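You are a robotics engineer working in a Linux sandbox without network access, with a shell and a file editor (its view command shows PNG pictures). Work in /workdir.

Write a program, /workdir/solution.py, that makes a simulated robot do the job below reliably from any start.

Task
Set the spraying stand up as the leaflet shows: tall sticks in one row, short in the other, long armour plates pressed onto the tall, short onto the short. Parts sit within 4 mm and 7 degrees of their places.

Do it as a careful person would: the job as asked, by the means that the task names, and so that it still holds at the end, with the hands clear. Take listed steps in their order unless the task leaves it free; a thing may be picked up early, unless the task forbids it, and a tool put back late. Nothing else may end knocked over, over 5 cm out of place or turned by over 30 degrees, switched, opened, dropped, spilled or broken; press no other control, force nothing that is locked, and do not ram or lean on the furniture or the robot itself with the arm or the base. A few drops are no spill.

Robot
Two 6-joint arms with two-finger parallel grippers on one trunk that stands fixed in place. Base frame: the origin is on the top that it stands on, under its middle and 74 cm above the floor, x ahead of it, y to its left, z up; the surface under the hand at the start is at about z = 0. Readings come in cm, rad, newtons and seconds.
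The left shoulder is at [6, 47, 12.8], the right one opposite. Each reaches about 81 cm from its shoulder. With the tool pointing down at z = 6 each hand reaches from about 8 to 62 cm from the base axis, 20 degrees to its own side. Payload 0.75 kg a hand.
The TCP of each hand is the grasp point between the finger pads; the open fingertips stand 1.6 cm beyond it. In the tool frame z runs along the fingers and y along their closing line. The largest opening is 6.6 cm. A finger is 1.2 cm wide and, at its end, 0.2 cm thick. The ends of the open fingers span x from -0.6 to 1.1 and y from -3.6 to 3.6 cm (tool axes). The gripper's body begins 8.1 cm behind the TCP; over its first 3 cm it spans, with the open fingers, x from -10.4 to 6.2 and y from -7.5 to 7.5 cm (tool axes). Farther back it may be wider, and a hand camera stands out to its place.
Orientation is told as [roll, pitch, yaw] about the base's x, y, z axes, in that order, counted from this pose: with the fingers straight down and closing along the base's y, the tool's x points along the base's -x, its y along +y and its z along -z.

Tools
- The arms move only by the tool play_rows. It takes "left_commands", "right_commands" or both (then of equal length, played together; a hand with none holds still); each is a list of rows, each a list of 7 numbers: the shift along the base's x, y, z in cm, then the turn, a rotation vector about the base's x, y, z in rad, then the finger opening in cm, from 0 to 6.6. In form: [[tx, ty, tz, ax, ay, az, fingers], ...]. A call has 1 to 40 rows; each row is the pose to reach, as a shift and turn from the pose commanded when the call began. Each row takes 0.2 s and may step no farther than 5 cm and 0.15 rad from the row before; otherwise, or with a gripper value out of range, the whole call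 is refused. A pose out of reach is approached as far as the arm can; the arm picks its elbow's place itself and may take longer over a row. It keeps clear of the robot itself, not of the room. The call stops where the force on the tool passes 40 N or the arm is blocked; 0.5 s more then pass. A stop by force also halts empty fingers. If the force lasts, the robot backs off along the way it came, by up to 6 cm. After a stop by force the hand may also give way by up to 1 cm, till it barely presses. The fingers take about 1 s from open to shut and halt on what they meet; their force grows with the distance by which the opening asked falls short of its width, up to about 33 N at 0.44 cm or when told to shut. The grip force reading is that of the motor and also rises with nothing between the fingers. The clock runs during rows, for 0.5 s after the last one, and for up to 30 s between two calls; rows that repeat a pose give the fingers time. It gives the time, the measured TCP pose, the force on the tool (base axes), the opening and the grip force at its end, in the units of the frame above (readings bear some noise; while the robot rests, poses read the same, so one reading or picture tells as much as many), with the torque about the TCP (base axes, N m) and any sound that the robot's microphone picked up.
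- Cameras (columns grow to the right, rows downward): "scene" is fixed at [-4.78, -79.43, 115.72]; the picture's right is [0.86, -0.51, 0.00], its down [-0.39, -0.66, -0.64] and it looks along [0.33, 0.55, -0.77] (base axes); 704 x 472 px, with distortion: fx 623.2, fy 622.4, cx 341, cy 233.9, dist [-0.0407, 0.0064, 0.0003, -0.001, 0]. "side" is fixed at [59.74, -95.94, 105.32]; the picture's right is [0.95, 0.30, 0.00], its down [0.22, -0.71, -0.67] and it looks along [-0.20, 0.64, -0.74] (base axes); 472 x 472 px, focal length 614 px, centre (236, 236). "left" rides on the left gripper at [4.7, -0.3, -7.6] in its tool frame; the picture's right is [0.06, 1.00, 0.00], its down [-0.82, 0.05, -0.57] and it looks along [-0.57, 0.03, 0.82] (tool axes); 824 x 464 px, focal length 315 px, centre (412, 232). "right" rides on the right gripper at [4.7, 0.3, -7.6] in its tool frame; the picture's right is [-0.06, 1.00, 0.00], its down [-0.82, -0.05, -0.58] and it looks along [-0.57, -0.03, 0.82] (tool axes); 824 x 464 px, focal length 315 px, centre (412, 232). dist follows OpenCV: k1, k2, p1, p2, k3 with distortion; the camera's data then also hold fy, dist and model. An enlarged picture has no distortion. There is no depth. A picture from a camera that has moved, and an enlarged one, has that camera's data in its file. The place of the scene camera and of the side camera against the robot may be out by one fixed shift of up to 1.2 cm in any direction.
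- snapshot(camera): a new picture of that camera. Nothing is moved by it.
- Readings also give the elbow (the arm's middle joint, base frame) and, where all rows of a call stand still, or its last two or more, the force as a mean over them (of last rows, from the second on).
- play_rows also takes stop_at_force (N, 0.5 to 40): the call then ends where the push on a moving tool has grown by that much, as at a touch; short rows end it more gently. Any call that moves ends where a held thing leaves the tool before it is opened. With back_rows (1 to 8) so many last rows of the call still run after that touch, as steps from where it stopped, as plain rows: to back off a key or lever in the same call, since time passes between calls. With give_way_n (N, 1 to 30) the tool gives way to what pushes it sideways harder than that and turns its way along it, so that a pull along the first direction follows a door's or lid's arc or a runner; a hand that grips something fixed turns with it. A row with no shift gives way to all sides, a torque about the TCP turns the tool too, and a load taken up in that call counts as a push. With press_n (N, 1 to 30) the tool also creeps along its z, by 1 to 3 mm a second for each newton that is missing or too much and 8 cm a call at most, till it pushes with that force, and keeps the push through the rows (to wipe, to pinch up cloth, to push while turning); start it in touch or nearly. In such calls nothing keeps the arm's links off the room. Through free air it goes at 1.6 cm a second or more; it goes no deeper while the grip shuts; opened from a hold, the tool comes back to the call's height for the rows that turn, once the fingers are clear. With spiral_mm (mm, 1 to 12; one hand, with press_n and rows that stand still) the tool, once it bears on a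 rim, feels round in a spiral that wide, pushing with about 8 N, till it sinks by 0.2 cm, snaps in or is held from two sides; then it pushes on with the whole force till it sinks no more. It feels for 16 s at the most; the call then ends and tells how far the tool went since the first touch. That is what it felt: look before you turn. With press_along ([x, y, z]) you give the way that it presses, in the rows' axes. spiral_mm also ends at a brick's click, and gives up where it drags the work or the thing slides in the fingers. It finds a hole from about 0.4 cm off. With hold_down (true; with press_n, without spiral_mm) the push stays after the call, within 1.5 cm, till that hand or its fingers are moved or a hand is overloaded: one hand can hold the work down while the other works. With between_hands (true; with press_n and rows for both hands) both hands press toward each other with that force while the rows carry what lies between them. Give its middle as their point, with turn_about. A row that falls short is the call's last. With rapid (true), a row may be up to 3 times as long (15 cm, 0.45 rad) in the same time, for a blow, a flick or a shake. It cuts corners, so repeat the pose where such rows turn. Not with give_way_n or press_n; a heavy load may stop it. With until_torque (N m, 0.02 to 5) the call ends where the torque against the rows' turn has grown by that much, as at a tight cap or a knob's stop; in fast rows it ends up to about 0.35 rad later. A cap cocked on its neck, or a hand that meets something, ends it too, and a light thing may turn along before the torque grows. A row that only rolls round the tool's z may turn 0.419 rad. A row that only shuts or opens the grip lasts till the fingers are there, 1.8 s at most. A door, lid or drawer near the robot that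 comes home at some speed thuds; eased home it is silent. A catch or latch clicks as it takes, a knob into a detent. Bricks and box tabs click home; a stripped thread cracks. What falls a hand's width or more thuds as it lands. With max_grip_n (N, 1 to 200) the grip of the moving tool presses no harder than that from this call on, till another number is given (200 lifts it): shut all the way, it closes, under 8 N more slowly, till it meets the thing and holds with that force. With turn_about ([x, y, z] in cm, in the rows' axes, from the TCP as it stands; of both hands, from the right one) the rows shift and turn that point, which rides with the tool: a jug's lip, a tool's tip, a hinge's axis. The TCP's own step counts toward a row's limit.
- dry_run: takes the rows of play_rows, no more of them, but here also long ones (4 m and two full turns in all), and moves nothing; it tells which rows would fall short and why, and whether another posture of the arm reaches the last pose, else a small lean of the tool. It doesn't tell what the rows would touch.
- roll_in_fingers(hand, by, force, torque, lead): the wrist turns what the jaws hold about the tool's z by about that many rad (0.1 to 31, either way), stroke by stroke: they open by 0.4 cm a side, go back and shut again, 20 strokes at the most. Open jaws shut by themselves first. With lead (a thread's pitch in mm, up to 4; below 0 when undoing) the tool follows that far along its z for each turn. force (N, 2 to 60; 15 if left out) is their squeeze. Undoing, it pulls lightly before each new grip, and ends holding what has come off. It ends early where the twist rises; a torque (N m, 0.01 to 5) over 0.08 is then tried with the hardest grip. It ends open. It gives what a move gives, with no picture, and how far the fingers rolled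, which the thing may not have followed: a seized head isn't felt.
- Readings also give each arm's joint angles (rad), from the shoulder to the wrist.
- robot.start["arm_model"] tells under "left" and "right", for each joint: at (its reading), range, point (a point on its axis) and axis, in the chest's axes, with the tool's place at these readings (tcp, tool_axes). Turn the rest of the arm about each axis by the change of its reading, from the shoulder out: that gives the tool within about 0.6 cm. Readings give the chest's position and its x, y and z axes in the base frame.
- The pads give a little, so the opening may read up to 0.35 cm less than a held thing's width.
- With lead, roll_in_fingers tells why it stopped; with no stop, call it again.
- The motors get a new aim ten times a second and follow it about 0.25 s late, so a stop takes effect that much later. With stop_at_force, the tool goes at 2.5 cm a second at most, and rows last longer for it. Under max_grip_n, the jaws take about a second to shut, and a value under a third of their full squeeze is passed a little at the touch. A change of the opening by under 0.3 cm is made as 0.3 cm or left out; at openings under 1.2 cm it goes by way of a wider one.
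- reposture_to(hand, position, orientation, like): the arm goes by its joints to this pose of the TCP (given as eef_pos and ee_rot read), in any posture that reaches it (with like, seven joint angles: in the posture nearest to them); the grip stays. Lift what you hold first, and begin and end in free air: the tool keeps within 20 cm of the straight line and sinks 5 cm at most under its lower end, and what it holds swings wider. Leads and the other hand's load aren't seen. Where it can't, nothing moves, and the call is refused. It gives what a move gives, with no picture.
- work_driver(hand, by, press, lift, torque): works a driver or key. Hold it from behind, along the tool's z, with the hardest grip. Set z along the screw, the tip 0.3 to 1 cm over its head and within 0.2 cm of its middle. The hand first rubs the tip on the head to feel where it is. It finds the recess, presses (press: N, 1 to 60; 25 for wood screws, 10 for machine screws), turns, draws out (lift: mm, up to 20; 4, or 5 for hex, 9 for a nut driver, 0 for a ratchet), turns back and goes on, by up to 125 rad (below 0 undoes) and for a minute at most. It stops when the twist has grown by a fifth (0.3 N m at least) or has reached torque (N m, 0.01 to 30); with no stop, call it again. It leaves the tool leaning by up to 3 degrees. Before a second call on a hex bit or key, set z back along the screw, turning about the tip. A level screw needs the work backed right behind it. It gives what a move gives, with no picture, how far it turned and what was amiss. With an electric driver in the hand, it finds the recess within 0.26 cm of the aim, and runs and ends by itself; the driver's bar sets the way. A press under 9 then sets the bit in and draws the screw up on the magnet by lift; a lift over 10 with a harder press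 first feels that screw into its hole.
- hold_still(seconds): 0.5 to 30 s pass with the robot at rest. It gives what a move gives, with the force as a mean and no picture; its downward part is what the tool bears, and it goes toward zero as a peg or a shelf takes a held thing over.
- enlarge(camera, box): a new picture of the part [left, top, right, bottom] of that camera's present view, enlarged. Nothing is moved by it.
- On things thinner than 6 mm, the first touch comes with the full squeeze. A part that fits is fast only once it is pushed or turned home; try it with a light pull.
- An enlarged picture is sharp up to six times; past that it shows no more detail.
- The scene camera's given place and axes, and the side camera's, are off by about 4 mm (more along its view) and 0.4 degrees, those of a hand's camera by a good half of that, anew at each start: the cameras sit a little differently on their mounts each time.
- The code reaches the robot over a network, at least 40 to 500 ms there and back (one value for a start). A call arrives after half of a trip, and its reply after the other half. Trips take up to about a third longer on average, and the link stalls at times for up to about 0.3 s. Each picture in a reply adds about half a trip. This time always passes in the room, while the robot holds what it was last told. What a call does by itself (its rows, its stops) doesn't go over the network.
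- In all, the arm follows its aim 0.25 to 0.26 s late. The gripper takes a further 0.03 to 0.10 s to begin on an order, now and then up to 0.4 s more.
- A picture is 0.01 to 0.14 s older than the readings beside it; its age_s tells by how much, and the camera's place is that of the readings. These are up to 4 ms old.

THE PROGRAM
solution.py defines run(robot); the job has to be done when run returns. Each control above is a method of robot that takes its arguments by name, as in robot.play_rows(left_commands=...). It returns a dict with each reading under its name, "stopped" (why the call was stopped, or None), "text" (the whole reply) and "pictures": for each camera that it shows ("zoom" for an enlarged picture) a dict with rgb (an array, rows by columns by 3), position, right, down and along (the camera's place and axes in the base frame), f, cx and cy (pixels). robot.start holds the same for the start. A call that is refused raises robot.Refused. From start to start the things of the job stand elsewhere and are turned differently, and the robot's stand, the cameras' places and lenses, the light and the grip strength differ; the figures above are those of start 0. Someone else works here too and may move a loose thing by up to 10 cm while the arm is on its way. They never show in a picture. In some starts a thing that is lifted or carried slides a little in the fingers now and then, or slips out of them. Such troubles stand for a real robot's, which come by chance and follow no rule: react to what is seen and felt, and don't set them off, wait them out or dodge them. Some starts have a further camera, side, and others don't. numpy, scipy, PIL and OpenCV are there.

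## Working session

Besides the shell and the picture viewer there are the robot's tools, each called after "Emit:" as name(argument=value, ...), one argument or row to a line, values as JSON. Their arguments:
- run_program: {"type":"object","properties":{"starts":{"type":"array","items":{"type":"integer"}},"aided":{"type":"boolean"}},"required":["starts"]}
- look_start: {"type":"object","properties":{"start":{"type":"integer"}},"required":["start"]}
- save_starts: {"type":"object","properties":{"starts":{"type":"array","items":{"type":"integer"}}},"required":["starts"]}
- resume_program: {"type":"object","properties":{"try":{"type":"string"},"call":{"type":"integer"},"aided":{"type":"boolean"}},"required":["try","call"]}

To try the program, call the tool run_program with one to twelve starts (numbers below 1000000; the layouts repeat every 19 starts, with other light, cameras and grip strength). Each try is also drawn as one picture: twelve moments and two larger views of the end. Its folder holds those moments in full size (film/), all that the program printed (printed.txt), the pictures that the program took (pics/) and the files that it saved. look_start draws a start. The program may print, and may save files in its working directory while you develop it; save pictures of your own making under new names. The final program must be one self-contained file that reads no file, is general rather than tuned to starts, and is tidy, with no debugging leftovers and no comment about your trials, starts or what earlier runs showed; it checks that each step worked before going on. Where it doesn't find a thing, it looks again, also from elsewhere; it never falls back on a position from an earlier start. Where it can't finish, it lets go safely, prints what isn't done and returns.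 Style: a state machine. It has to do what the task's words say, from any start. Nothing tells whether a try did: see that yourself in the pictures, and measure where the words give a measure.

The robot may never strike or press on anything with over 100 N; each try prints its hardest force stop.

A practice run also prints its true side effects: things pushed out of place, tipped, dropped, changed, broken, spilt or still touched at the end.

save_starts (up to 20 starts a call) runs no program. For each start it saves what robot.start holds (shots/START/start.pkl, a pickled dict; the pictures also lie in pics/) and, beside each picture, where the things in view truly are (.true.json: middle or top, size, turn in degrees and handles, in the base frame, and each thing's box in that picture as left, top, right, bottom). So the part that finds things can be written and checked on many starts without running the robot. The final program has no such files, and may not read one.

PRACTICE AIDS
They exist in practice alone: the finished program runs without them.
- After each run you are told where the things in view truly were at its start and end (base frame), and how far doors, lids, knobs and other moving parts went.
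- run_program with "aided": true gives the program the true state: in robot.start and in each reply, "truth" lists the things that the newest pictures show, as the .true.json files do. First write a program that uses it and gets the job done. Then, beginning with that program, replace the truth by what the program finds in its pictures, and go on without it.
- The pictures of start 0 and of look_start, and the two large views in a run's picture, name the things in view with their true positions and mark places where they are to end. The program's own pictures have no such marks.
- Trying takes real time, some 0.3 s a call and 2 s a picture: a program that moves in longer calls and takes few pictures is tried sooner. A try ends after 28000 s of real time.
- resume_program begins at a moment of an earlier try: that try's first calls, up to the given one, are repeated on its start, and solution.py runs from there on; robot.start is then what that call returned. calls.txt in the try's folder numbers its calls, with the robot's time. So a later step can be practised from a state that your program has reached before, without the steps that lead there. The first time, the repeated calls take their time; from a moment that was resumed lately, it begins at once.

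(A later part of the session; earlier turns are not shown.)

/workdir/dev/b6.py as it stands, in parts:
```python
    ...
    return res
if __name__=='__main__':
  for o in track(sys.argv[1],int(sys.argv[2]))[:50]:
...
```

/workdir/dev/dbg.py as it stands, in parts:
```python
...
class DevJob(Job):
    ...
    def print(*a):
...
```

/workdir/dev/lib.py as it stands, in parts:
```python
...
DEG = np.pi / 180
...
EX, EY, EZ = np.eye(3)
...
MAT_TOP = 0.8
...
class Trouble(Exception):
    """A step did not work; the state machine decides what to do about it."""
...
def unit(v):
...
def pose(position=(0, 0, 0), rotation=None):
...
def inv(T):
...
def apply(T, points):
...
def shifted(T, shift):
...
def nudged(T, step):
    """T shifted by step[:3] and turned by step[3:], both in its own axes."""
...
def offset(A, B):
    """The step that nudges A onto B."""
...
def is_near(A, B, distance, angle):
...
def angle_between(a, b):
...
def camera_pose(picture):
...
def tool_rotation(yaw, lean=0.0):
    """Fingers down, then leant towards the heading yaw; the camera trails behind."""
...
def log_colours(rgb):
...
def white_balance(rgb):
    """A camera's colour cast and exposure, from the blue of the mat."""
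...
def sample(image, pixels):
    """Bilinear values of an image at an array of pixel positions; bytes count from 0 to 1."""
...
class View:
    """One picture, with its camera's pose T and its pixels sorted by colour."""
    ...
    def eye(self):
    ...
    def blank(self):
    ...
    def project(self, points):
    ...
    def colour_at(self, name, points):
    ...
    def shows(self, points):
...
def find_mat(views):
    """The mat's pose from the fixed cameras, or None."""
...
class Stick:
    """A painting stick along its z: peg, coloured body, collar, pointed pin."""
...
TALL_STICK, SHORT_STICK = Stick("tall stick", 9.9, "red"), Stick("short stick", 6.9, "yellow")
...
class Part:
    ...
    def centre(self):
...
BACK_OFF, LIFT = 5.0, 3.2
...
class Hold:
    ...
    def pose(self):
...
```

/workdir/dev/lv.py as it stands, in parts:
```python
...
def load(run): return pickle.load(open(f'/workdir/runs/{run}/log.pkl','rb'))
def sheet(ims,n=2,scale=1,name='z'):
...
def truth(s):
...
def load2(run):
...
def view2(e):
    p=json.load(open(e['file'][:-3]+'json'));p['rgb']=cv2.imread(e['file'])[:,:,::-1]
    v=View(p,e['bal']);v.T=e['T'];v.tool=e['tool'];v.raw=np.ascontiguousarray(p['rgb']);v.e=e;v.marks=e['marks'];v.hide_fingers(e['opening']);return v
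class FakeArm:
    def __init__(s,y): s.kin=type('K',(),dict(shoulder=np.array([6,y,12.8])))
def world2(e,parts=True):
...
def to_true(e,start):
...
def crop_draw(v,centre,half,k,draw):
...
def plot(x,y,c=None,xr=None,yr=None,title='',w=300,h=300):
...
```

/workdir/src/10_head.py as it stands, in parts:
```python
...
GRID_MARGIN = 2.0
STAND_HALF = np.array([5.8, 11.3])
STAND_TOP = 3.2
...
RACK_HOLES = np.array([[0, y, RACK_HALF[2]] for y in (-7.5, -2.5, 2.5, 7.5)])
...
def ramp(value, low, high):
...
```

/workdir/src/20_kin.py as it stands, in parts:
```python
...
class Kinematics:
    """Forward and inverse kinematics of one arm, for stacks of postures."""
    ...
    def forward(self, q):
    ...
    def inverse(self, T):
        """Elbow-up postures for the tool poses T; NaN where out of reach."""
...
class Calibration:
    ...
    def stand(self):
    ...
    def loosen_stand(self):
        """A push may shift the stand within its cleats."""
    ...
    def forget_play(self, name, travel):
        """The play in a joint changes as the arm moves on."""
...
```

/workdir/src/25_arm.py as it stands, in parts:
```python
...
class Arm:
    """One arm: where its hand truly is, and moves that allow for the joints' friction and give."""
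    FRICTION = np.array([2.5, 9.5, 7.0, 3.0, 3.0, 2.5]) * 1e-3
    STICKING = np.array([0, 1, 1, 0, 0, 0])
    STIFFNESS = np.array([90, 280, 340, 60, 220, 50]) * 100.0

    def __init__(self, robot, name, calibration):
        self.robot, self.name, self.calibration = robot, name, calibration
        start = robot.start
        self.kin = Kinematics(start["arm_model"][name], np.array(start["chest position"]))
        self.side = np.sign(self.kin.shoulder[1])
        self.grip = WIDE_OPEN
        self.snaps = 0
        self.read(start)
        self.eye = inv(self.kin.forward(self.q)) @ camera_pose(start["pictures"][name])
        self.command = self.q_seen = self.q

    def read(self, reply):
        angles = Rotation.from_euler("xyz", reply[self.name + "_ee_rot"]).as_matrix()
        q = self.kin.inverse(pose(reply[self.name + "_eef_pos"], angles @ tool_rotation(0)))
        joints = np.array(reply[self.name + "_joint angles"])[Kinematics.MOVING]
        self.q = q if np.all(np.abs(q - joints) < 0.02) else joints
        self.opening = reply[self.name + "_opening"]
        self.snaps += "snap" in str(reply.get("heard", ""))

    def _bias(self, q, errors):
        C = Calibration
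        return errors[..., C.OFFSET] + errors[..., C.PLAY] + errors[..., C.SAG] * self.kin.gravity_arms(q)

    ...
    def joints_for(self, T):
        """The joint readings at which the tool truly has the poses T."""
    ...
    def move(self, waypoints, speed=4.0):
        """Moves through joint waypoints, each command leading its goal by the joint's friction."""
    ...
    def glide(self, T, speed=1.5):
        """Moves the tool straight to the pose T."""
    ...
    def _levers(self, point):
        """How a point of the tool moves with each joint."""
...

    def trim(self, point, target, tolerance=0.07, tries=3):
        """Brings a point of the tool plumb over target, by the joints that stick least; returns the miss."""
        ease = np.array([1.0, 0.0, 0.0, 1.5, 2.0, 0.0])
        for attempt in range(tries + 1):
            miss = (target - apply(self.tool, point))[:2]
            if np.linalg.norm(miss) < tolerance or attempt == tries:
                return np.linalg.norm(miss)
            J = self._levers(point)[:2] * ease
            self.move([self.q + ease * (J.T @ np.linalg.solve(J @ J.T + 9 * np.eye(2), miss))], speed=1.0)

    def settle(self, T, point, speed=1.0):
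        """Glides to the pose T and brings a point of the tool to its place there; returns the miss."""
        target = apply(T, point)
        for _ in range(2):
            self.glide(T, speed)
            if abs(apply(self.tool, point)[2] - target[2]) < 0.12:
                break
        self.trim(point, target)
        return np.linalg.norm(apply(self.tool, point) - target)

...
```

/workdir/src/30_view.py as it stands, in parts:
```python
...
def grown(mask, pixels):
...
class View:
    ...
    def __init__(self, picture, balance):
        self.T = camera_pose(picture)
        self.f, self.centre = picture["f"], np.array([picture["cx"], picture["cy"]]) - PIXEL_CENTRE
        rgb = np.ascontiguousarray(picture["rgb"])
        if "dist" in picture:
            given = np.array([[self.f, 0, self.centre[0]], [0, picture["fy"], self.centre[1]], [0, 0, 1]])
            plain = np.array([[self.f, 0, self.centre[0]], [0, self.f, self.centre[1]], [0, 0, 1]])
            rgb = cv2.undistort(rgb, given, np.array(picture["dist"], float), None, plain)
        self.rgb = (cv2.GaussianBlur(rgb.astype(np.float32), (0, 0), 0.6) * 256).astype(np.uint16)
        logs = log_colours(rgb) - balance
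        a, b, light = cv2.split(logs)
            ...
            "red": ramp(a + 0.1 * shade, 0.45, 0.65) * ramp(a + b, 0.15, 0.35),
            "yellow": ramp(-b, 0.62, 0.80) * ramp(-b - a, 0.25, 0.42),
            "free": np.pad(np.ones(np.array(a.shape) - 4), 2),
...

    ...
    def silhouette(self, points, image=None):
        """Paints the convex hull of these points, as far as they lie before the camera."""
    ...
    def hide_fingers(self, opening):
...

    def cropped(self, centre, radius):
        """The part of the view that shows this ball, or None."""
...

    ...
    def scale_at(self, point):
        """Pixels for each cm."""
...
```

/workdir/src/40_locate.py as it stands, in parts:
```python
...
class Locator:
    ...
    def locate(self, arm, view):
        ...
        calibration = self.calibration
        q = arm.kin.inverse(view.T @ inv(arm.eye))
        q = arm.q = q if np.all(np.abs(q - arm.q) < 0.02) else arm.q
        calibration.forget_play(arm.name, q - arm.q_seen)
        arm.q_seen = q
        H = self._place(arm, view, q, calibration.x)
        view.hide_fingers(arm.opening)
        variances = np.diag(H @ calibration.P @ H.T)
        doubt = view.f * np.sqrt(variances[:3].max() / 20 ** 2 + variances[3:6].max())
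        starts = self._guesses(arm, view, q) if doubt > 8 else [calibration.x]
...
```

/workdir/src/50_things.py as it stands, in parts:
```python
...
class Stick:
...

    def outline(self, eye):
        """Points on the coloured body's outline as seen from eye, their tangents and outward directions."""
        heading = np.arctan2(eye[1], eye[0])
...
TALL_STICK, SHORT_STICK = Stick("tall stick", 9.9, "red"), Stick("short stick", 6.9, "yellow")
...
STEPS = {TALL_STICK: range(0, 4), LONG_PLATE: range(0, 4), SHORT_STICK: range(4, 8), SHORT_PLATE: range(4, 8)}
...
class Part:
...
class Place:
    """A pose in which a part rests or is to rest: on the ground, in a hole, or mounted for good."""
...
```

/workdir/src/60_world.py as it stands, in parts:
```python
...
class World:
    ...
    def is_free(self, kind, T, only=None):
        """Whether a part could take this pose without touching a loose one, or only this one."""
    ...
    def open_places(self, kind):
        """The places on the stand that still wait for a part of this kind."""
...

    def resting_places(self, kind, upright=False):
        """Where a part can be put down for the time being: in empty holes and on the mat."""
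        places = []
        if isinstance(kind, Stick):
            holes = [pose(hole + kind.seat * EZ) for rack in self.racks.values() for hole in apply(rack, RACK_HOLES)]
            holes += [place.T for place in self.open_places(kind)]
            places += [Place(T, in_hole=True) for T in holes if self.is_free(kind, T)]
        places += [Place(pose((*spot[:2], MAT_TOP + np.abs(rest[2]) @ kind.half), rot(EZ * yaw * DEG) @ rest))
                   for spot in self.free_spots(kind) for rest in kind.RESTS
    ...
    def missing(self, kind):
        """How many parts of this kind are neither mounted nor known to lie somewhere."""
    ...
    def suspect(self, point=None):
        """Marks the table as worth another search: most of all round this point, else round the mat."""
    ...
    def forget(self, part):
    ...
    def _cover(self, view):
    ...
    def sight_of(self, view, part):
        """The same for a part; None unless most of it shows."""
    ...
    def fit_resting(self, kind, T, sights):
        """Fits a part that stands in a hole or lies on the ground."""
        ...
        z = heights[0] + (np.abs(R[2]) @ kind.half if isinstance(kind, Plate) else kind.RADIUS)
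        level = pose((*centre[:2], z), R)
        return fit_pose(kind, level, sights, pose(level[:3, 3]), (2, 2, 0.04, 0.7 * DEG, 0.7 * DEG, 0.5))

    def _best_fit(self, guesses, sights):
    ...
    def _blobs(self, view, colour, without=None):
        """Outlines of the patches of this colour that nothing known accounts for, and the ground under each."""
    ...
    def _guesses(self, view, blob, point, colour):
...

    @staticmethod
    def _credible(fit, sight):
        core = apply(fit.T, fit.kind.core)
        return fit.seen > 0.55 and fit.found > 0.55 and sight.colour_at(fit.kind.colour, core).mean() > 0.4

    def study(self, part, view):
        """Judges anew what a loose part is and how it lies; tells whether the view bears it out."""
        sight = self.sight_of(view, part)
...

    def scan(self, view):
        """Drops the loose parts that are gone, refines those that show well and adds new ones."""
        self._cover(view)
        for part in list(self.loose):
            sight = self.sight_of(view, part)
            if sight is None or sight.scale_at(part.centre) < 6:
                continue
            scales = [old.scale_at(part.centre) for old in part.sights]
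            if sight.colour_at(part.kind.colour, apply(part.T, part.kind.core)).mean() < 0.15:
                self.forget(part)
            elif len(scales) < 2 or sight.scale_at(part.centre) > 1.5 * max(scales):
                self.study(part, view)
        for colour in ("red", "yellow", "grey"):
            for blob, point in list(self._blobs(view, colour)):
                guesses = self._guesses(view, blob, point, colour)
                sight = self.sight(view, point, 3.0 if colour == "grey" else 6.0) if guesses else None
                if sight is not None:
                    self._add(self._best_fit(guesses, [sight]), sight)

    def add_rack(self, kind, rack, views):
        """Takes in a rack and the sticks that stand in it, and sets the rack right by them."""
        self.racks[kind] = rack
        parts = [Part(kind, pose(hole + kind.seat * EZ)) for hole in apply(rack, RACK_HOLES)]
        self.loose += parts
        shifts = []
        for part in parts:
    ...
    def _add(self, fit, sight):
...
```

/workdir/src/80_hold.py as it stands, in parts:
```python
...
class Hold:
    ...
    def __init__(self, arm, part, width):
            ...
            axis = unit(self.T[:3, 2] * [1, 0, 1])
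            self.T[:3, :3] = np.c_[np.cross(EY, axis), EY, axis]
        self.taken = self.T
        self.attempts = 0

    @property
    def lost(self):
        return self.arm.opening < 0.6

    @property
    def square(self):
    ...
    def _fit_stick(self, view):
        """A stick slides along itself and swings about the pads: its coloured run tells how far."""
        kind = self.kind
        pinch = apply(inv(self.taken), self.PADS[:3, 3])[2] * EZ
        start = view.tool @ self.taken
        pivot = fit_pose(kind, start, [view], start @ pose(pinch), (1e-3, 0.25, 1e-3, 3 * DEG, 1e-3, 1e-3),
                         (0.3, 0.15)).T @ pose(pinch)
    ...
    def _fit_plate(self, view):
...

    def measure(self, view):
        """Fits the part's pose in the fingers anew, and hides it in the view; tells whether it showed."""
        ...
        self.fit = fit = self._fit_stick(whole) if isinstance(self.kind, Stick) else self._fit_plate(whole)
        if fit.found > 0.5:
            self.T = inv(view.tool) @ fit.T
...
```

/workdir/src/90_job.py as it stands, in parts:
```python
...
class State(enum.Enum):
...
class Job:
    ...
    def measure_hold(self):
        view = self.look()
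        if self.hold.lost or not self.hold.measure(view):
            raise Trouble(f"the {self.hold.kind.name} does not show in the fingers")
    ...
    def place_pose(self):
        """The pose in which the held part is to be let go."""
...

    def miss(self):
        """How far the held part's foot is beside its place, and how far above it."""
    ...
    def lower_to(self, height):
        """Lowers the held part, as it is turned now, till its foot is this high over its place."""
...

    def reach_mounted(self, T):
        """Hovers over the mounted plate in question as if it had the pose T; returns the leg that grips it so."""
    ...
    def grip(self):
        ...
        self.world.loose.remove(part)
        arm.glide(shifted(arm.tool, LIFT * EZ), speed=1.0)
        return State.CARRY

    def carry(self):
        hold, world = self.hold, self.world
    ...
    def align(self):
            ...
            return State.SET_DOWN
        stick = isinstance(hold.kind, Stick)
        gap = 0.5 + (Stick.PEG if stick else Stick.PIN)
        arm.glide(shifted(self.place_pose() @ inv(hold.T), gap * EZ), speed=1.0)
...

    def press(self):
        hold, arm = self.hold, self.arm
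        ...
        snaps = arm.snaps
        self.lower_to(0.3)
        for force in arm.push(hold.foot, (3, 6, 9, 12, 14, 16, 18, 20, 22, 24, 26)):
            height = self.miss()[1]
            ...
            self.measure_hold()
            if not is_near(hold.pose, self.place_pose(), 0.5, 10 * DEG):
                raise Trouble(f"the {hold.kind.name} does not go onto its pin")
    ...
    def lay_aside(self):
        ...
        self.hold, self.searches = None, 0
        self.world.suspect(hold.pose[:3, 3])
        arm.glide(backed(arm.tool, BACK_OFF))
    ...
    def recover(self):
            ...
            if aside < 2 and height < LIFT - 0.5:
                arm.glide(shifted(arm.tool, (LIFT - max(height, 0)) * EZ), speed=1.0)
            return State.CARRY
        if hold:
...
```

```bash
cd /workdir/dev; cat > c8.py <<'E'
from lv import *
for run,n in(('015_start6',6),('015_start0',0)):
  C=pickle.load(open(f'/workdir/runs/{run}/calls.pkl','rb'));st=pickle.load(open(f'/workdir/shots/{n%19}/start.pkl','rb'));L=load(run)
  P=lambda r,h:pose(r[h+'_eef_pos'],Rotation.from_euler('xyz',r[h+'_ee_rot']).as_matrix()@tool_rotation(0))
  for h in('left','right'):
    K=Kinematics(st['arm_model'][h],np.array(st['chest position']));J=lambda r:np.array(r[h+'_joint angles'])[K.MOVING]
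    D=np.array([K.inverse(P(r,h))-J(r) for nm,k,r in C if nm=='play_rows'and h+'_commands' in k])*1000
    print(run,h,'ik-joints',D.mean(0),D.std(0),'start',(K.inverse(P(st,h))-J(st))*1000,(K.q0-J(st))*1000)
    for nm,f in(('joints',J),('ik',lambda r:K.inverse(P(r,h)))):
      D=np.array([e['q']-f(C[e['call']-2][2]) for e in L if e['arm']==h and C[e['call']-2][0]=='play_rows'])*1000
      print('   cam-',nm,D.mean(0),D.std(0))
    D=np.array([offset(K.forward(e['q']),P(C[e['call']-2][2],h)) for e in L if e['arm']==h and C[e['call']-2][0]=='play_rows'])*[10,10,10,1000,1000,1000];print('   tool',D.mean(0),D.std(0))
    E=inv(P(st,h))@camera_pose(st['pictures'][h]);print('   eye',E[:3,3],st['pictures'][h]['position'],st['pictures'][h]['right'])
print(C[100][2])
E
python3 c8.py
```

```text
015_start6 left ik-joints [-0.42  0.52 -0.82  0.15  0.42 -0.58] [0.67 0.8  1.04 1.03 1.11 1.29] start [-0.17  0.18  0.58  1.16  0.51  0.43] [ 0.17  0.3   0.43  0.44  0.   -0.14]
   cam- joints [-0.09 -0.73  1.12 -0.67  0.27  0.44] [1.01 1.08 1.54 1.64 1.82 1.29]
   cam- ik [ 0.4  -1.16  1.99 -0.93 -0.19  1.08] [1.08 1.16 1.81 1.73 1.89 1.7 ]
   tool [-0.56  0.43  0.04 -0.36 -1.95  0.35] [0.33 0.29 0.21 1.23 1.1  0.86]
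   eye [ 4.68 -0.22 -7.54] [25.55 18.05 34.48] [-0.06  1.    0.01]
015_start6 right ik-joints [-0.33  0.87 -0.81  0.09  0.13 -0.49] [0.91 0.83 1.19 0.84 1.27 1.45] start [-0.19  0.47 -0.97 -0.42  0.08 -1.44] [-0.05 -0.04 -0.2   0.78 -0.29 -1.07]
   cam- joints [ 0.3  -0.23  0.61 -0.79 -0.97  0.31] [0.93 1.41 2.02 1.24 2.02 1.  ]
   cam- ik [ 0.52 -0.92  1.48 -0.75 -1.24  0.54] [0.96 1.2  1.82 1.63 2.27 1.66]
   tool [ 0.07  0.09  0.01 -1.69 -0.52  0.16] [0.21 0.18 0.17 1.25 1.03 0.78]
   eye [ 4.72  0.29 -7.56] [ 28.72 -11.02  30.08] [ 0.06  1.   -0.01]
015_start0 left ik-joints [-0.14  0.23 -0.52 -0.15  0.44  0.  ] [0.62 0.82 1.17 1.29 1.26 1.52] start [ 0.2   0.6  -0.41 -0.96  0.64 -0.59] [ 0.16  0.43 -0.16 -0.17  0.26 -0.43]
   cam- joints [ 0.18 -1.65  2.66 -1.3  -1.76  1.22] [0.69 1.49 2.51 1.97 2.04 2.27]
   cam- ik [ 0.3  -2.1   3.48 -1.13 -2.17  1.07] [0.64 1.37 2.82 2.36 2.46 2.53]
   tool [-0.2   0.16  0.24  0.82  1.29 -0.12] [0.35 0.29 0.38 1.36 1.02 0.92]
   eye [ 4.71 -0.25 -7.55] [28.57 11.46 30.09] [-0.06  1.    0.01]
015_start0 right ik-joints [-0.28 -0.06  0.11  0.04  0.13 -0.25] [0.66 0.93 1.33 0.92 1.26 1.04] start [ 0.14  1.49 -1.9   0.34  1.36  1.08] [ 0.04  0.34 -0.11  0.78  0.2   0.93]
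   cam- joints [ 0.12 -0.34  0.86  0.29 -0.15  0.31] [0.7  1.02 1.75 0.92 1.2  0.79]
   cam- ik [ 0.22 -0.25  0.81  0.42 -0.4   0.43] [0.59 0.99 1.86 0.94 1.44 1.05]
   tool [ 0.1  -0.23 -0.11  0.35  0.31 -0.34] [0.27 0.28 0.26 1.01 0.95 0.65]
   eye [ 4.72  0.26 -7.58] [ 30.27 -22.55  32.56] [ 0.05  1.   -0.01]
{'stopped': None, 't': 183.4, 'left_eef_pos': [43.09, -8.16, 9.74], 'left_ee_rot': [0.106, -0.607, -1.152], 'left_force': [-5.6, 9.9, 5.7], 'left_ft_torque': [-0.24, -0.26, 0.0], 'left_opening': 1.06, 'left_grasp_force': 32.8, 'left_joint angles': [0.981, 0.775, 0.0, 0.93, -0.012, 0.824, -0.133], 'left_elbow': [20.01, 25.99, 30.11], 'right_eef_pos': [32.29, -47.83, 24.24], 'right_ee_rot': [0.016, -0.175, -0.009], 'right_force': [-0.1, 0.3, -0.4], 'right_ft_torque': [-0.03, 0.02, -0.02], 'right_opening': 2.64, 'right_grasp_force': 0.0, 'right_joint angles': [-0.047, -0.431, 0.0, 1.957, 0.023, 1.443, -0.042], 'right_elbow': [-1.1, -46.69, 42.58], "left joints allow a turn about the tool's z of": [2.793, -3.142], 'chest position': [-0.01, 0.01, 12.8], 'chest axes': [[1.0, 0.0, 0.0001], [0.0, 1.0, 0.0], [-0.0001, 0.0, 1.0]], 'truth': [{'name': 'tall painting stick', 'centre': [44.2, -18.0, 6.5], 'size': [1.2, 1.2, 9.9], 'yaw': -150.0, 'tilt': 0, 'foot_top_z': [1.5, 11.4]}, {'name': 'tall painting stick', 'centre': [44.2, -12.6, 6.5], 'size': [1.2, 1.2, 9.9], 'yaw': -150.0, 'tilt': 0, 'foot_top_z': [1.5, 11.4]}, {'name': 'tall painting stick', 'centre': [44.0, 19.0, 6.1], 'size': [1.2, 1.2, 9.9], 'yaw': -90.0, 'tilt': 0, 'foot_top_z': [1.1, 11.0]}, {'name': 'tall painting stick', 'centre': [44.2, -7.2, 6.5], 'size': [1.2, 1.2, 9.9], 'yaw': -89.0, 'tilt': 1, 'foot_top_z': [1.5, 11.4]}, {'name': 'short painting stick', 'centre': [44.0, -29.0, 4.6], 'size': [1.2, 1.2, 6.9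], 'yaw': -90.0, 'tilt': 0, 'foot_top_z': [1.1, 8.0]}, {'name': 'short painting stick', 'centre': [44.0, -34.0, 4.6], 'size': [1.2, 1.2, 6.9], 'yaw': -90.0, 'tilt': 0, 'foot_top_z': [1.1, 8.0]}, {'name': 'short painting stick', 'centre': [44.0, -39.0, 4.6], 'size': [1.2, 1.2, 6.9], 'yaw': -90.0, 'tilt': 0, 'foot_top_z': [1.1, 8.0]}, {'name': 'short painting stick', 'centre': [44.0, -44.0, 4.6], 'size': [1.2, 1.2, 6.9], 'yaw': -90.0, 'tilt': 0, 'foot_top_z': [1.1, 8.0]}, {'name': 'long bent armour plate', 'centre': [35.1, 4.6, 1.5], 'size': [4.4, 1.8, 1.3], 'yaw': -14.0, 'tilt': 0, 'foot_top_z': [0.8, 2.1]}, {'name': 'long bent armour plate', 'centre': [48.5, 31.5, 1.0], 'size': [4.4, 1.8, 1.3], 'yaw': -19.0, 'tilt': 30, 'foot_top_z': [0.0, 2.0]}, {'name': 'long bent armour plate', 'centre': [15.6, -7.0, 0.7], 'size': [4.4, 1.8, 1.3], 'yaw': -141.0, 'tilt': 0, 'foot_top_z': [0.0, 1.3]}, {'name': 'long bent armour plate', 'centre': [25.6, 23.4, 1.5], 'size': [4.4, 1.8, 1.3], 'yaw': 119.0, 'tilt': 0, 'foot_top_z': [0.8, 2.1]}, {'name': 'short bent armour plate', 'centre': [38.7, -24.5, 1.5], 'size': [3.0, 1.8, 1.3], 'yaw': 83.0, 'tilt': 0, 'foot_top_z': [0.8, 2.1]}, {'name': 'short bent armour plate', 'centre': [46.2, -48.2, 1.5], 'size': [3.0, 1.8, 1.3], 'yaw': 133.0, 'tilt': 0, 'foot_top_z': [0.8, 2.1]}, {'name': 'short bent armour plate', 'centre': [23.2, -6.7, 1.5], 'size': [3.0, 1.8, 1.3], 'yaw': 99.0, 'tilt': 0, 'foot_top_z': [0.8, 2.1]}, {'name': 'short bent armour plate', 'centre': [27.6, -32.7, 1.5], 'size': [3.0, 1.8, 1.3], 'yaw': 81.0, 'tilt': 0, 'foot_top_z': [0.8, 2.1]}]}
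```

```bash
cd /workdir && cat > dev/ed.py <<'E'
def sub(p,*pairs):
    p='/workdir/'+p;s=open(p).read()
    for a,b in zip(pairs[::2],pairs[1::2]):
        assert s.count(a)==1,(p,a,s.count(a))
        s=s.replace(a,b)
    open(p,'w').write(s)
def between(p,a,b,new):
    p='/workdir/'+p;s=open(p).read();i=s.index(a);j=s.index(b,i+1);open(p,'w').write(s[:i]+new+s[j:])
E
cd dev && python3 - <<'E'
from ed import *
sub('src/25_arm.py','[2.5, 9.5, 7.0, 3.0, 3.0, 2.5]','[2.5, 10.5, 7.5, 3.0, 3.0, 2.5]',
'''        self.snaps = 0
''','''        self.snaps = self.looks = 0
''',
'''        self.q = q if np.all(np.abs(q - joints) < 0.02) else joints
''','''        self.q = (q + joints) / 2 if np.all(np.abs(q - joints) < 0.02) else joints
''',
'''    def _bias(self, q, errors):''','''    def read_camera(self, camera):
        """Takes the joints' state from a picture's camera pose, and averages the camera's place on the hand."""
        self.looks += 1
        if self.looks < 6:
            self.eye = nudged(self.eye, offset(self.eye, inv(self.kin.forward(self.q)) @ camera) / (self.looks + 1))
        q = self.kin.inverse(camera @ inv(self.eye))
        self.q = q if np.all(np.abs(q - self.q) < 0.02) else self.q
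        self.calibration.forget_play(self.name, self.q - self.q_seen)
        self.q_seen = self.q

    def _bias(self, q, errors):''')
between('src/25_arm.py','    def trim(','    def settle(','''    def _sidestep(self, point, target):
        """The change, in the joints that stick least, that brings a point of the tool plumb over target."""
        ease = np.array([1.0, 0.0, 0.0, 1.5, 2.0, 0.0])
        J = self._levers(point)[:2] * ease
        return ease * (J.T @ np.linalg.solve(J @ J.T + 9 * np.eye(2), (target - apply(self.tool, point))[:2]))

    def trim(self, point, target, tolerance=0.1):
        for _ in range(3):
            if np.linalg.norm((target - apply(self.tool, point))[:2]) > tolerance:
                self.move([self.q + self._sidestep(point, target)], speed=1.0)

    def creep(self, point, target, stride=0.5):
        """Takes a point of the tool up or down to target in short steps that keep it plumb; stops if held up."""
        way, stalls = np.sign(target[2] - apply(self.tool, point)[2]), 0
        while stalls < 2:
            height = apply(self.tool, point)[2]
            left = way * (target[2] - height)
            if left < 0.12:
                break
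            step = left / np.ceil(left / stride)
            here, there = self.joints_for([self.tool, shifted(self.tool, way * step * EZ)])
            self.move([self.q + there - here + 0.8 * self._sidestep(point, target)], speed=0.6)
            stalls += way * (apply(self.tool, point)[2] - height) < 0.3 * step

''')
sub('src/40_locate.py','''        q = arm.kin.inverse(view.T @ inv(arm.eye))
        q = arm.q = q if np.all(np.abs(q - arm.q) < 0.02) else arm.q
        calibration.forget_play(arm.name, q - arm.q_seen)
        arm.q_seen = q
''','''        arm.read_camera(view.T)
        q = arm.q
''')
sub('src/80_hold.py','''            self.T[:3, :3] = np.c_[np.cross(EY, axis), EY, axis]
''','''            self.T[:3, :3] = np.c_[np.cross(EY, axis), EY, axis]
            self.pinch = apply(self.T, apply(inv(self.T), self.PADS[:3, 3]) * EZ)
''','''        pinch = apply(inv(self.taken), self.PADS[:3, 3])[2] * EZ
        start = view.tool @ self.taken
''','''        across, _, along = apply(inv(self.T), self.pinch)
        start, pinch = view.tool @ self.T @ pose(across * EX), along * EZ
''','''    @property
    def pose(self):
        return self.arm.tool @ self.T

''','')
between('src/80_hold.py','    def measure(','        if fit.found > 0.5:','''    def measure(self, view, world):
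        """Fits the part's pose in the fingers anew, and hides it in the view; tells whether it showed."""
        whole = copy.copy(view)
        whole.masks = dict(view.masks, free=np.pad(~view.blank()[2:-2, 2:-2], 2))
        sight = world.sight(whole, apply(view.tool, self.T[:3, 3]), self.kind.half.max() + 4) or whole
        self.fit = fit = self._fit_stick(sight) if isinstance(self.kind, Stick) else self._fit_plate(sight)
''')
sub('src/90_job.py','self.hold.measure(view)','self.hold.measure(view, self.world)','is_near(hold.pose, self','is_near(arm.tool @ hold.T, self','hold.pose[:3, 3]','apply(arm.tool, hold.T[:3, 3])',
'''        arm.glide(shifted(arm.tool, LIFT * EZ), speed=1.0)
        return State.CARRY

    def carry''','''        if isinstance(part.kind, Stick) and part.upright:
            arm.creep(hold.pinch, part.centre * [1, 1, 0] + (apply(arm.tool, hold.pinch)[2] + 1.2) * EZ, stride=0.65)
        arm.glide(shifted(arm.tool, (part.centre[2] + LIFT - apply(arm.tool, hold.T[:3, 3])[2]) * EZ), speed=1.0)
        return State.CARRY

    def carry''',
'''                arm.glide(shifted(arm.tool, (LIFT - max(height, 0)) * EZ), speed=1.0)
''','''                arm.creep(hold.foot, apply(arm.tool, hold.foot) + (LIFT - max(height, 0)) * EZ)
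''',
"        self.lower_to(0.3)\n","        arm.creep(hold.foot, self.over_place(0.3))\n")
between('src/90_job.py','    def miss(','    def reach_mounted','''    def over_place(self, height):
        """The point so far above where the held part's foot is to end."""
        return apply(self.place_pose(), (height - self.hold.kind.half[2]) * EZ)

    def miss(self):
        """How far the held part's foot is beside its place, and how far above it."""
        gap = apply(self.arm.tool, self.hold.foot) - self.over_place(0)
        return np.linalg.norm(gap[:2]), gap[2]

''')
between('src/90_job.py','        stick = isinstance(hold.kind, Stick)\n        gap','    def press(','''        if np.linalg.norm(offset(self.place_pose(), arm.tool @ hold.T)[3:]) > 2 * DEG or self.miss()[0] > 0.5:
            arm.glide(shifted(self.place_pose() @ inv(hold.T), (LIFT - 0.3) * EZ), speed=1.0)
        stick = isinstance(hold.kind, Stick)
        arm.creep(hold.foot, self.over_place(0.4 + (Stick.PEG if stick else Stick.PIN)), stride=0.7)
        for _ in range(3):
            self.measure_hold()
            if self.miss()[0] < 0.17:
                return State.INSERT if stick else State.PRESS
            arm.trim(hold.foot, self.over_place(0))
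        raise Trouble(f"the {hold.kind.name} does not come over its place")

    def insert(self):
        """Once the peg is well in its hole it is never drawn out again: askew, it would lift the stand."""
        hold, arm = self.hold, self.arm
        self.world.calibration.loosen_stand()
        arm.creep(hold.foot, self.over_place(Stick.PEG - 0.8))
        self.measure_hold()
        aside, height = self.miss()
        if aside > 0.4 or height > Stick.PEG - 0.35:
            raise Trouble(f"the {hold.kind.name} misses its hole")
        arm.creep(hold.pinch, self.over_place(np.linalg.norm(hold.pinch - hold.foot)))
        return State.RELEASE

''')
E
cat > c9.py <<'E'
from lv import *
# loose list vs truth per look; draws chosen looks
run,st=sys.argv[1],int(sys.argv[2]);L=load2(run);T=truth(st);prev=None
for i,e in enumerate(L[:int(sys.argv[3])]):
    if i<12: continue
    W=to_true(e,st);cur=[]
    for k,P in e['loose']:
        c=(W@P)[:3,3];t=min(T,key=lambda t:np.linalg.norm(t[1]-c));ok=np.linalg.norm(t[1]-c)<0.8
        cur.append(k[0]+k.split()[1][0]+('' if ok and t[0]==k else '!' if ok else '?')+f'({c[0]:.0f},{c[1]:.0f},{c[2]:.0f})')
    if prev is None: print(i,*cur)
    elif set(cur)!=set(prev): print(i-1,'+',*set(cur)-set(prev),'-',*set(prev)-set(cur))
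    prev=cur
E
cd ..; dev/build.sh dev/dbg.py dev/stop.py; cd dev; python3 c9.py 015_start6 6 28
```

```text
12 ts(39,19,6) ts(39,24,6) ts(39,29,6) ts(39,34,6) ss(39,-34,5) ss(39,-24,5) ss(39,-19,5) lp(22,8,1) lp(17,16,1) lp?(16,35,2) lp(26,39,1) lp(26,-9,1) sp(23,-20,1) sp(26,-34,1) sp(14,-24,1) sp(26,-1,1)
12 + - ss(39,-24,5)
21 + lp?(17,25,2) -
```

```bash
cd /workdir/dev; cat > c10.py <<'E'
from lv import *
L=load2('015_start6');ims=[]
for i,c in((12,(39,-26,4)),(13,(39,-26,4)),(21,(17,25,1)),(21,(16,35,1))):
    e=L[i];v=view2(e);c=apply(inv(to_true(e,6)),c);print(v.project(c))
    if not np.isfinite(v.project(c)).all(): continue
    ims.append(crop_draw(v,c,100,2,lambda d:0));v.raw=np.dstack([v.masks[k] for k in('yellow','grey','white')]);ims.append(crop_draw(v,c,100,2,lambda d:0))
sheet(ims,4)
E
python3 c10.py
```

```text
[455.22 151.9 ]
[439.63 241.09]
[306.15 231.16]
[273.43 110.33]
```

View /workdir/v/z.png

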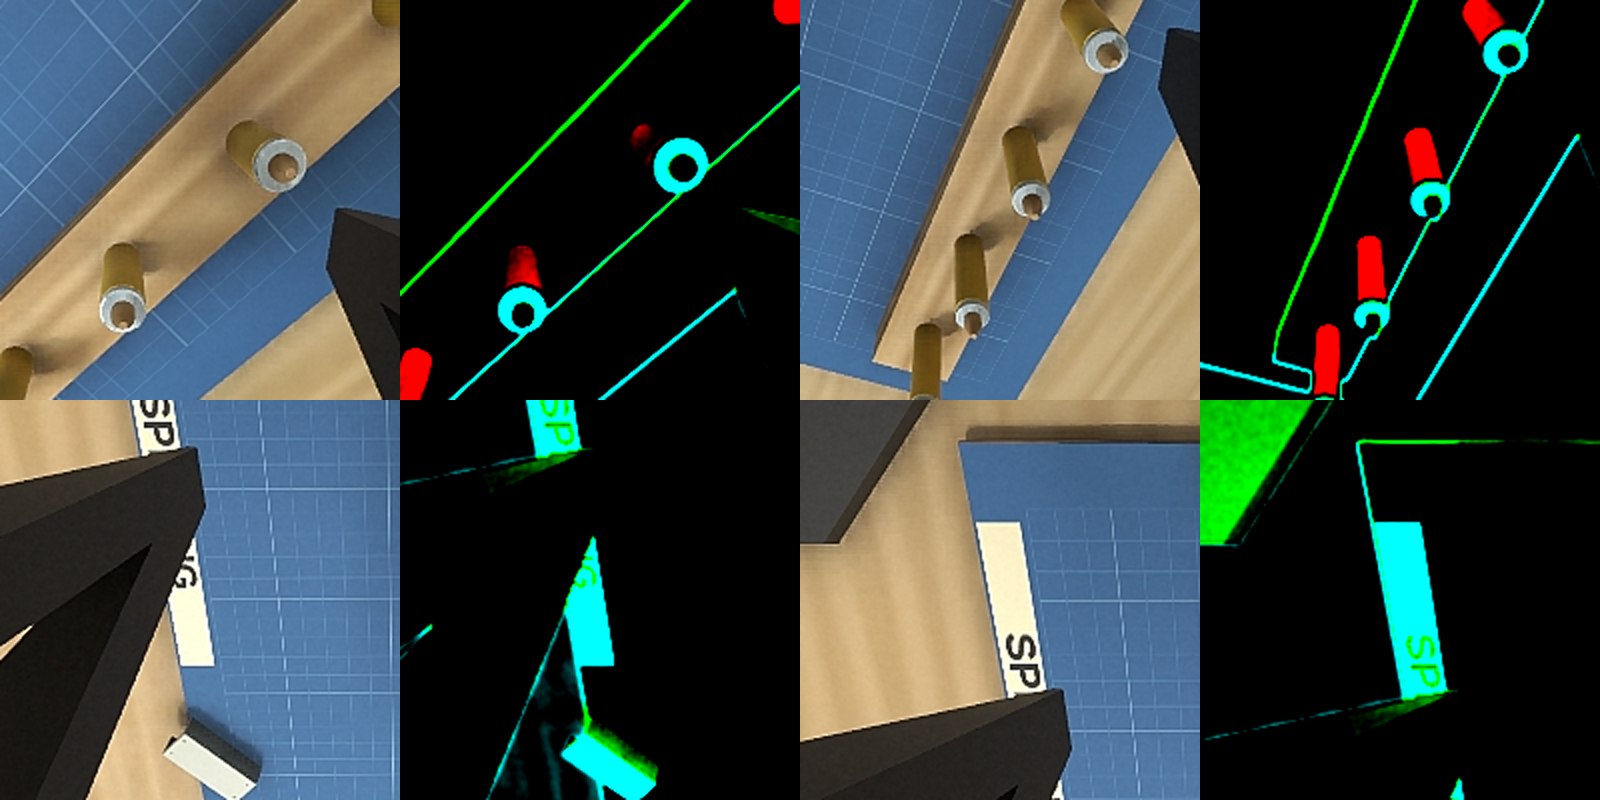

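```bash
cd /workdir/dev; cat > c11.py <<'E'
from lv import *
ims=[]
for n in range(19):
    st=pickle.load(open(f'/workdir/shots/{n}/start.pkl','rb'));P=st['pictures'];V=[View(P[k],white_balance(P[k]['rgb'])) for k in('scene','side') if k in P]
    mat=find_mat(V);v=V[-1]
    xs,ys=np.arange(-19,-8,1/7),np.arange(-42,42,1/7);pts=np.stack([*np.meshgrid(xs[::-1],ys[::-1],indexing='ij'),np.full((len(xs),len(ys)),MAT_TOP)],-1)
    ims.append((sample(v.rgb,v.project(apply(mat,pts)))/256).astype(np.uint8))
sheet(ims,3)
E
python3 c11.py
```

```text
(no output)
```

View /workdir/v/z.png

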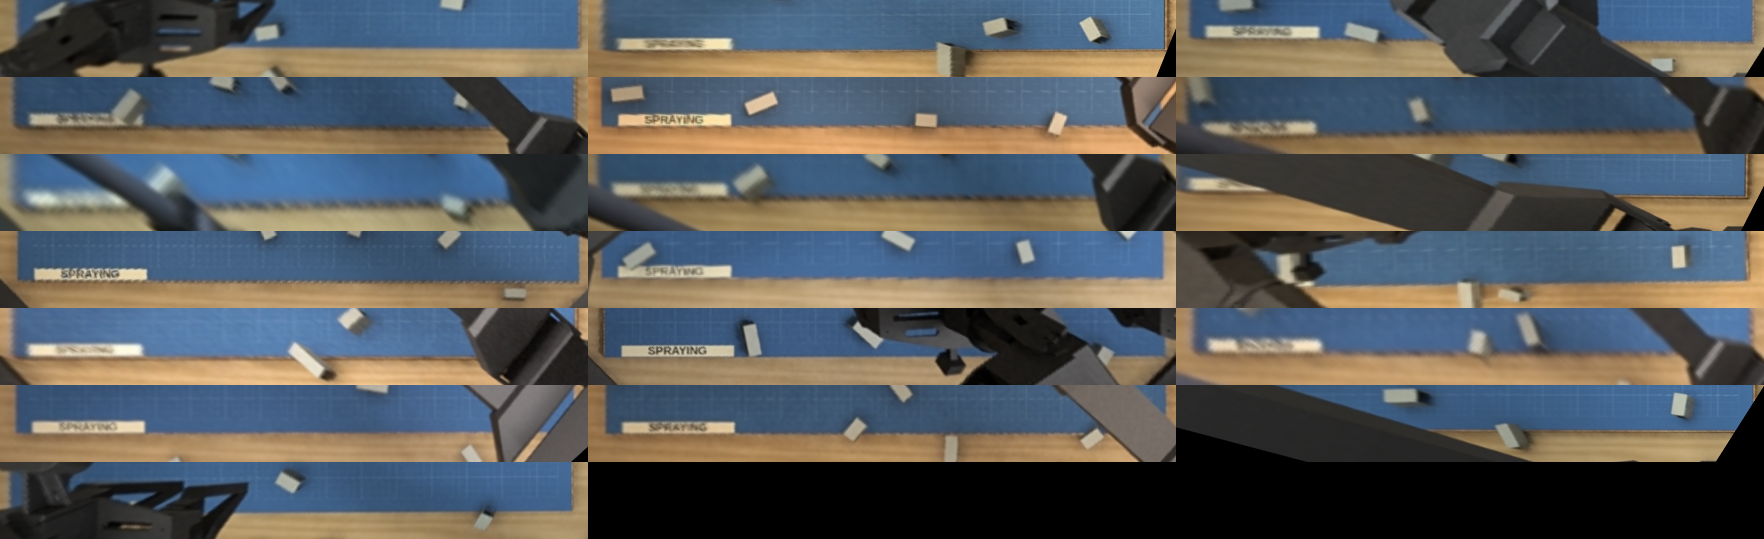

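```bash
cd /workdir/dev; cat > c12.py <<'E'
from lv import *
ims=[]
for run,st in(('015_start6',6),('015_start0',0)):
  L=load2(run);Y=[];Wd=[]
  for i,e in list(enumerate(L))[:90]:
    if e['hold'] or not e['marks'] or i<6: continue
    v=view2(e);lg=log_colours(v.raw)-e['bal'];w=world2(L[12])
    for p in w.loose:
        if p.kind is SHORT_STICK and p.upright:
            d=unit((v.eye-p.centre)*[1,1,0]);P=p.centre+0.6*d+np.outer([-1.5,-.7,0,.7],EZ);ok=v.shows(P)
            ang=np.degrees(angle_between(v.eye-p.centre,EZ))
            for c in sample(lg,v.project(P))[ok]: Y.append([ang,*c])
    P=np.array([[x,y,0] for x in np.arange(5,19,1.) for y in np.arange(-30,30,1.)]);P=apply(e['mat'],P-[35,0,0]);P=P[v.shows(P)]
    if len(P): Wd+=list(sample(lg,v.project(P)))
    for r in w.racks.values():
        P=apply(r,[[x,y,.95] for x in(-1.3,1.3) for y in np.arange(-10,10,.5)]);P=P[v.shows(P)]
        if len(P): Wd+=list(sample(lg,v.project(P)))*5
  Y=np.array(Y);Wd=np.array(Wd)[::7]
  ims+=[plot(Y[:,0],Y[:,2],None,(0,90),(-2,0),'yellow b vs angle'),plot(Y[:,1],Y[:,2],Y[:,0],(0,1),(-2,0),'yellow b vs a'),plot(Wd[:,0],Wd[:,1],Wd[:,2],(0,1),(-2,0),'wood b vs a'),plot(Wd[:,2],Wd[:,1],None,(-2,1),(-2,0),'wood b vs light'),plot(Y[:,3],Y[:,2],None,(-2,1),(-2,0),'yellow b vs light')]
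sheet(ims,5)
L=load2('015_start6');e=L[21];v=view2(e)
ys=np.arange(19,41,.02);w=v.colour_at('white',apply(e['mat'],np.c_[0*ys-13.6,ys,0*ys+.8]));print(ys[w>.5][[0,-1]])
xs=np.arange(-16,-12,.02);w=v.colour_at('white',apply(e['mat'],np.c_[xs,0*xs+36,0*xs+.8]));print(xs[w>.5][[0,-1]])
E
python3 c12.py
```

```text
[21.56 37.64]
[-15.08 -13.28]
```

View /workdir/v/z.png

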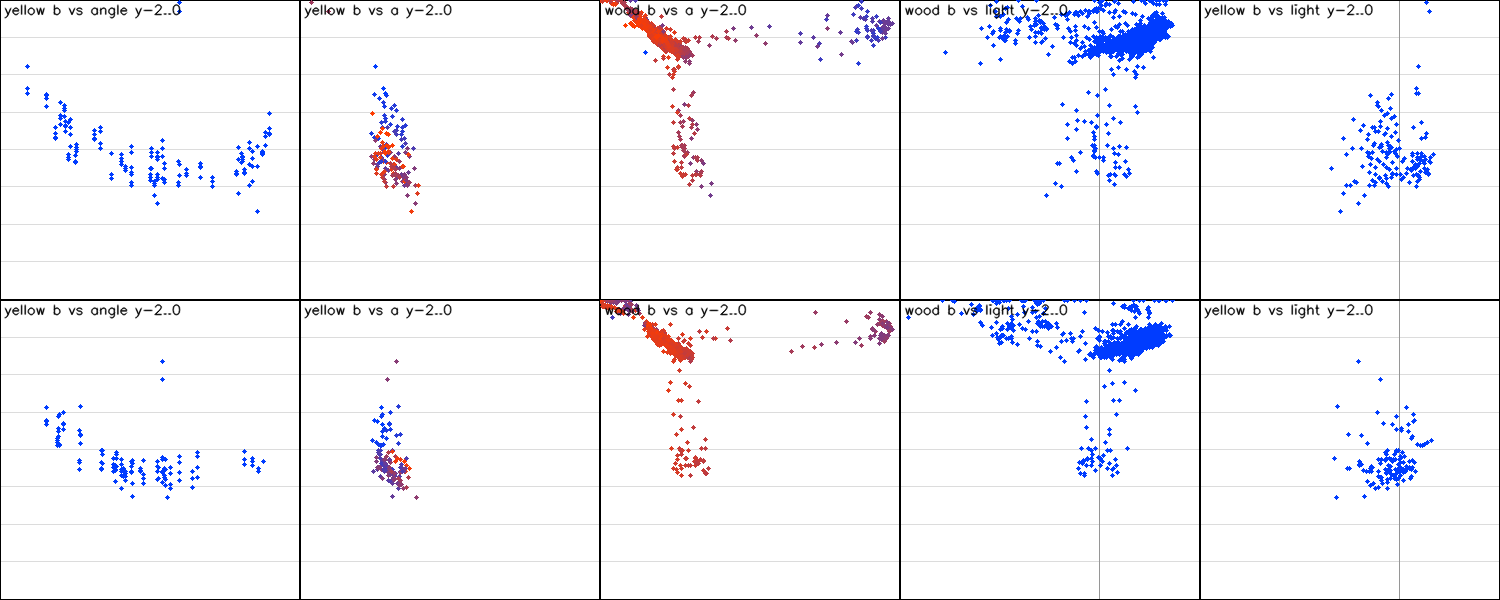

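```bash
cd /workdir/dev && python3 - <<'E'
from ed import *
sub('src/30_view.py','ramp(-b, 0.62, 0.80) * ramp(-b - a, 0.25, 0.42)','ramp(-b, 0.52, 0.66) * ramp(-b - a, 0.2, 0.34)',
'''    def cropped(self, centre, radius):''','''    def blend_label(self, mat):
        """Counts the mat's white label, with its letters, as mat: what lies on it is less bright."""
        corners = apply(mat, LABEL)
        area = (grown(self.silhouette(corners), 1) > 0) & (self.masks["free"] > 0)
        if area.any():
            light = np.log(self.rgb[..., 1] / np.float32(256) + 4)
            paper = (area & (light > np.percentile(light[area], 85) - 0.07)).astype(np.uint8)
            size = int(min(0.22 * self.scale_at(corners.mean(0)), 8)) + 1
            paper = grown(grown(paper, size + 1), -size) > 0
            self.masks["grey"][paper], self.masks["mat"][paper] = 0, 255

    def cropped(self, centre, radius):''')
sub('src/10_head.py','''STAND_HALF =''','''LABEL = np.array([[x, y, MAT_TOP] for x in (-15.1, -13.2) for y in (21.5, 37.7)])
STAND_HALF =''')
sub('src/40_locate.py','''        view.hide_fingers(arm.opening)
        return fitting''','''        view.hide_fingers(arm.opening)
        view.blend_label(self.mat)
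        return fitting''')
between('src/60_world.py','    def scan(','    def add_rack','''    def scan(self, view):
        """Drops the loose parts that are gone, refines those that show well and adds new ones."""
        self._cover(view)
        for part in list(self.loose):
            sight = self.sight_of(view, part)
            if sight is None or sight.scale_at(part.centre) < 6 or part.kind.end_on(part.T, view.eye):
                continue
            scales = [old.scale_at(part.centre) for old in part.sights]
            if sight.colour_at(part.kind.colour, apply(part.T, part.kind.core)).mean() < 0.15:
                self.forget(part)
            elif len(scales) < 2 or sight.scale_at(part.centre) > 1.5 * max(scales):
                self.study(part, view)
        for kind in (TALL_STICK, SHORT_STICK):
            for place in self.empty_holes(kind) if self.missing(kind) > 0 else []:
                sight = self.sight_of(view, Part(kind, place.T))
                if sight is not None and sight.colour_at(kind.colour, apply(place.T, kind.core)).mean() > 0.6:
                    self._add(self.fit_resting(kind, place.T, [sight]), sight)
        for colour in ("red", "yellow", "grey"):
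            for blob, point in list(self._blobs(view, colour)):
                guesses = self._guesses(view, blob, point, colour)
                sight = self.sight(view, point, 3.0 if colour == "grey" else 6.0) if guesses else None
                if sight is not None:
                    self._add(self._best_fit(guesses, [sight]), sight)

''')
between('src/60_world.py','    def resting_places(','        places += [Place(pose((*spot','''    def empty_holes(self, kind):
        """The places in the racks and on the stand where a stick of this kind could stand."""
        holes = [pose(hole + kind.seat * EZ) for rack in self.racks.values() for hole in apply(rack, RACK_HOLES)]
        holes += [place.T for place in self.open_places(kind)]
        return [Place(T, in_hole=True) for T in holes if self.is_free(kind, T)]

    def resting_places(self, kind, upright=False):
        """Where a part can be put down for the time being: in empty holes and on the mat."""
        places = self.empty_holes(kind) if isinstance(kind, Stick) else []
''')
sub('src/50_things.py','''    def outline(self, eye):
        """Points on the coloured''','''    @staticmethod
    def end_on(T, eye):
        """Whether too little of the body shows from there."""
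        return abs(unit(eye - T[:3, 3]) @ T[:3, 2]) > np.cos(20 * DEG)

    def outline(self, eye):
        """Points on the coloured''','''    def outline(self, eye):
        points, _, outward''','''    @staticmethod
    def end_on(T, eye):
        return False

    def outline(self, eye):
        points, _, outward''')
sub('src/60_world.py','''        level = pose((*centre[:2], z), R)
''','''        if isinstance(kind, Stick):
            R = np.c_[np.cross(np.cross(R[:, 2], EZ), R[:, 2]) * -1, np.cross(EZ, R[:, 2]), R[:, 2]]
        level = pose((*centre[:2], z), R)
''')
sub('dev/lv.py',"v.hide_fingers(e['opening']);return v\nclass","v.hide_fingers(e['opening']);v.blend_label(e['mat']);return v\nclass")
E
python3 - <<'E'
import numpy as np
z=np.array([1.,0,0]);EZ=np.array([0,0,1.])
R=np.c_[np.cross(np.cross(z,EZ),z)*-1,np.cross(EZ,z),z];print(R,np.linalg.det(R))
E
cd ..; sed -i 's/R = np.c_\[np.cross(np.cross(R\[:, 2\], EZ), R\[:, 2\]) \* -1, np.cross(EZ, R\[:, 2\]), R\[:, 2\]\]/R = np.c_[-EZ, np.cross(EZ, R[:, 2]), R[:, 2]]/' src/60_world.py; grep -n "np.c_\[-EZ" src/60_world.py; dev/build.sh dev/dbg.py dev/stop.py; cd dev
cat > c13.py <<'E'
from lv import *
# replay scans of a run with the present code
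def replay(run,st,upto,show=True):
    L=load2(run);w=world2(L[12],False);racks=w.racks;w.racks={};T=truth(st);W=to_true(L[0],st)
    V=[view2(e) for e in L[:upto] if e['marks'] and not e['hold']]
    for k,r in racks.items(): w.add_rack(k,r,V[:12])
    w.suspect();prev=[]
    for i,v in enumerate(V):
        w.scan(v);cur=[]
        for p in w.loose:
            k=p.kind.name;c=(W@p.T)[:3,3];t=min(T,key=lambda t:np.linalg.norm(t[1]-c));ok=np.linalg.norm(t[1]-c)<0.8
            cur.append(k[0]+k.split()[1][0]+('' if ok and t[0]==k else '!' if ok else '?')+f'({t[1][0] if ok else c[0]:.0f},{t[1][1] if ok else c[1]:.0f})')
        if set(cur)!=set(prev) and show and i>0: print(i,'+',*set(cur)-set(prev),'-',*set(prev)-set(cur))
        prev=cur
    print([w.missing(k) for k in STEPS],[c for c in cur if '!' in c or '?' in c]);return w
if __name__=='__main__': replay(sys.argv[1],int(sys.argv[2]),int(sys.argv[3]))
E
python3 c13.py 015_start6 6 27
```

```text
[[ 0.  0.  1.]
 [-0.  1.  0.]
 [-1.  0.  0.]] 1.0
150:            R = np.c_[-EZ, np.cross(EZ, R[:, 2]), R[:, 2]]
1 + lp(23,8) - sp!(23,8)
6 + sp(26,-34) sp(23,-20) lp(26,-9) -
7 + lp!(14,-24) -
8 + sp(14,-24) sp(26,-1) - lp!(14,-24)
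[0, 0, 0, 0] []
```

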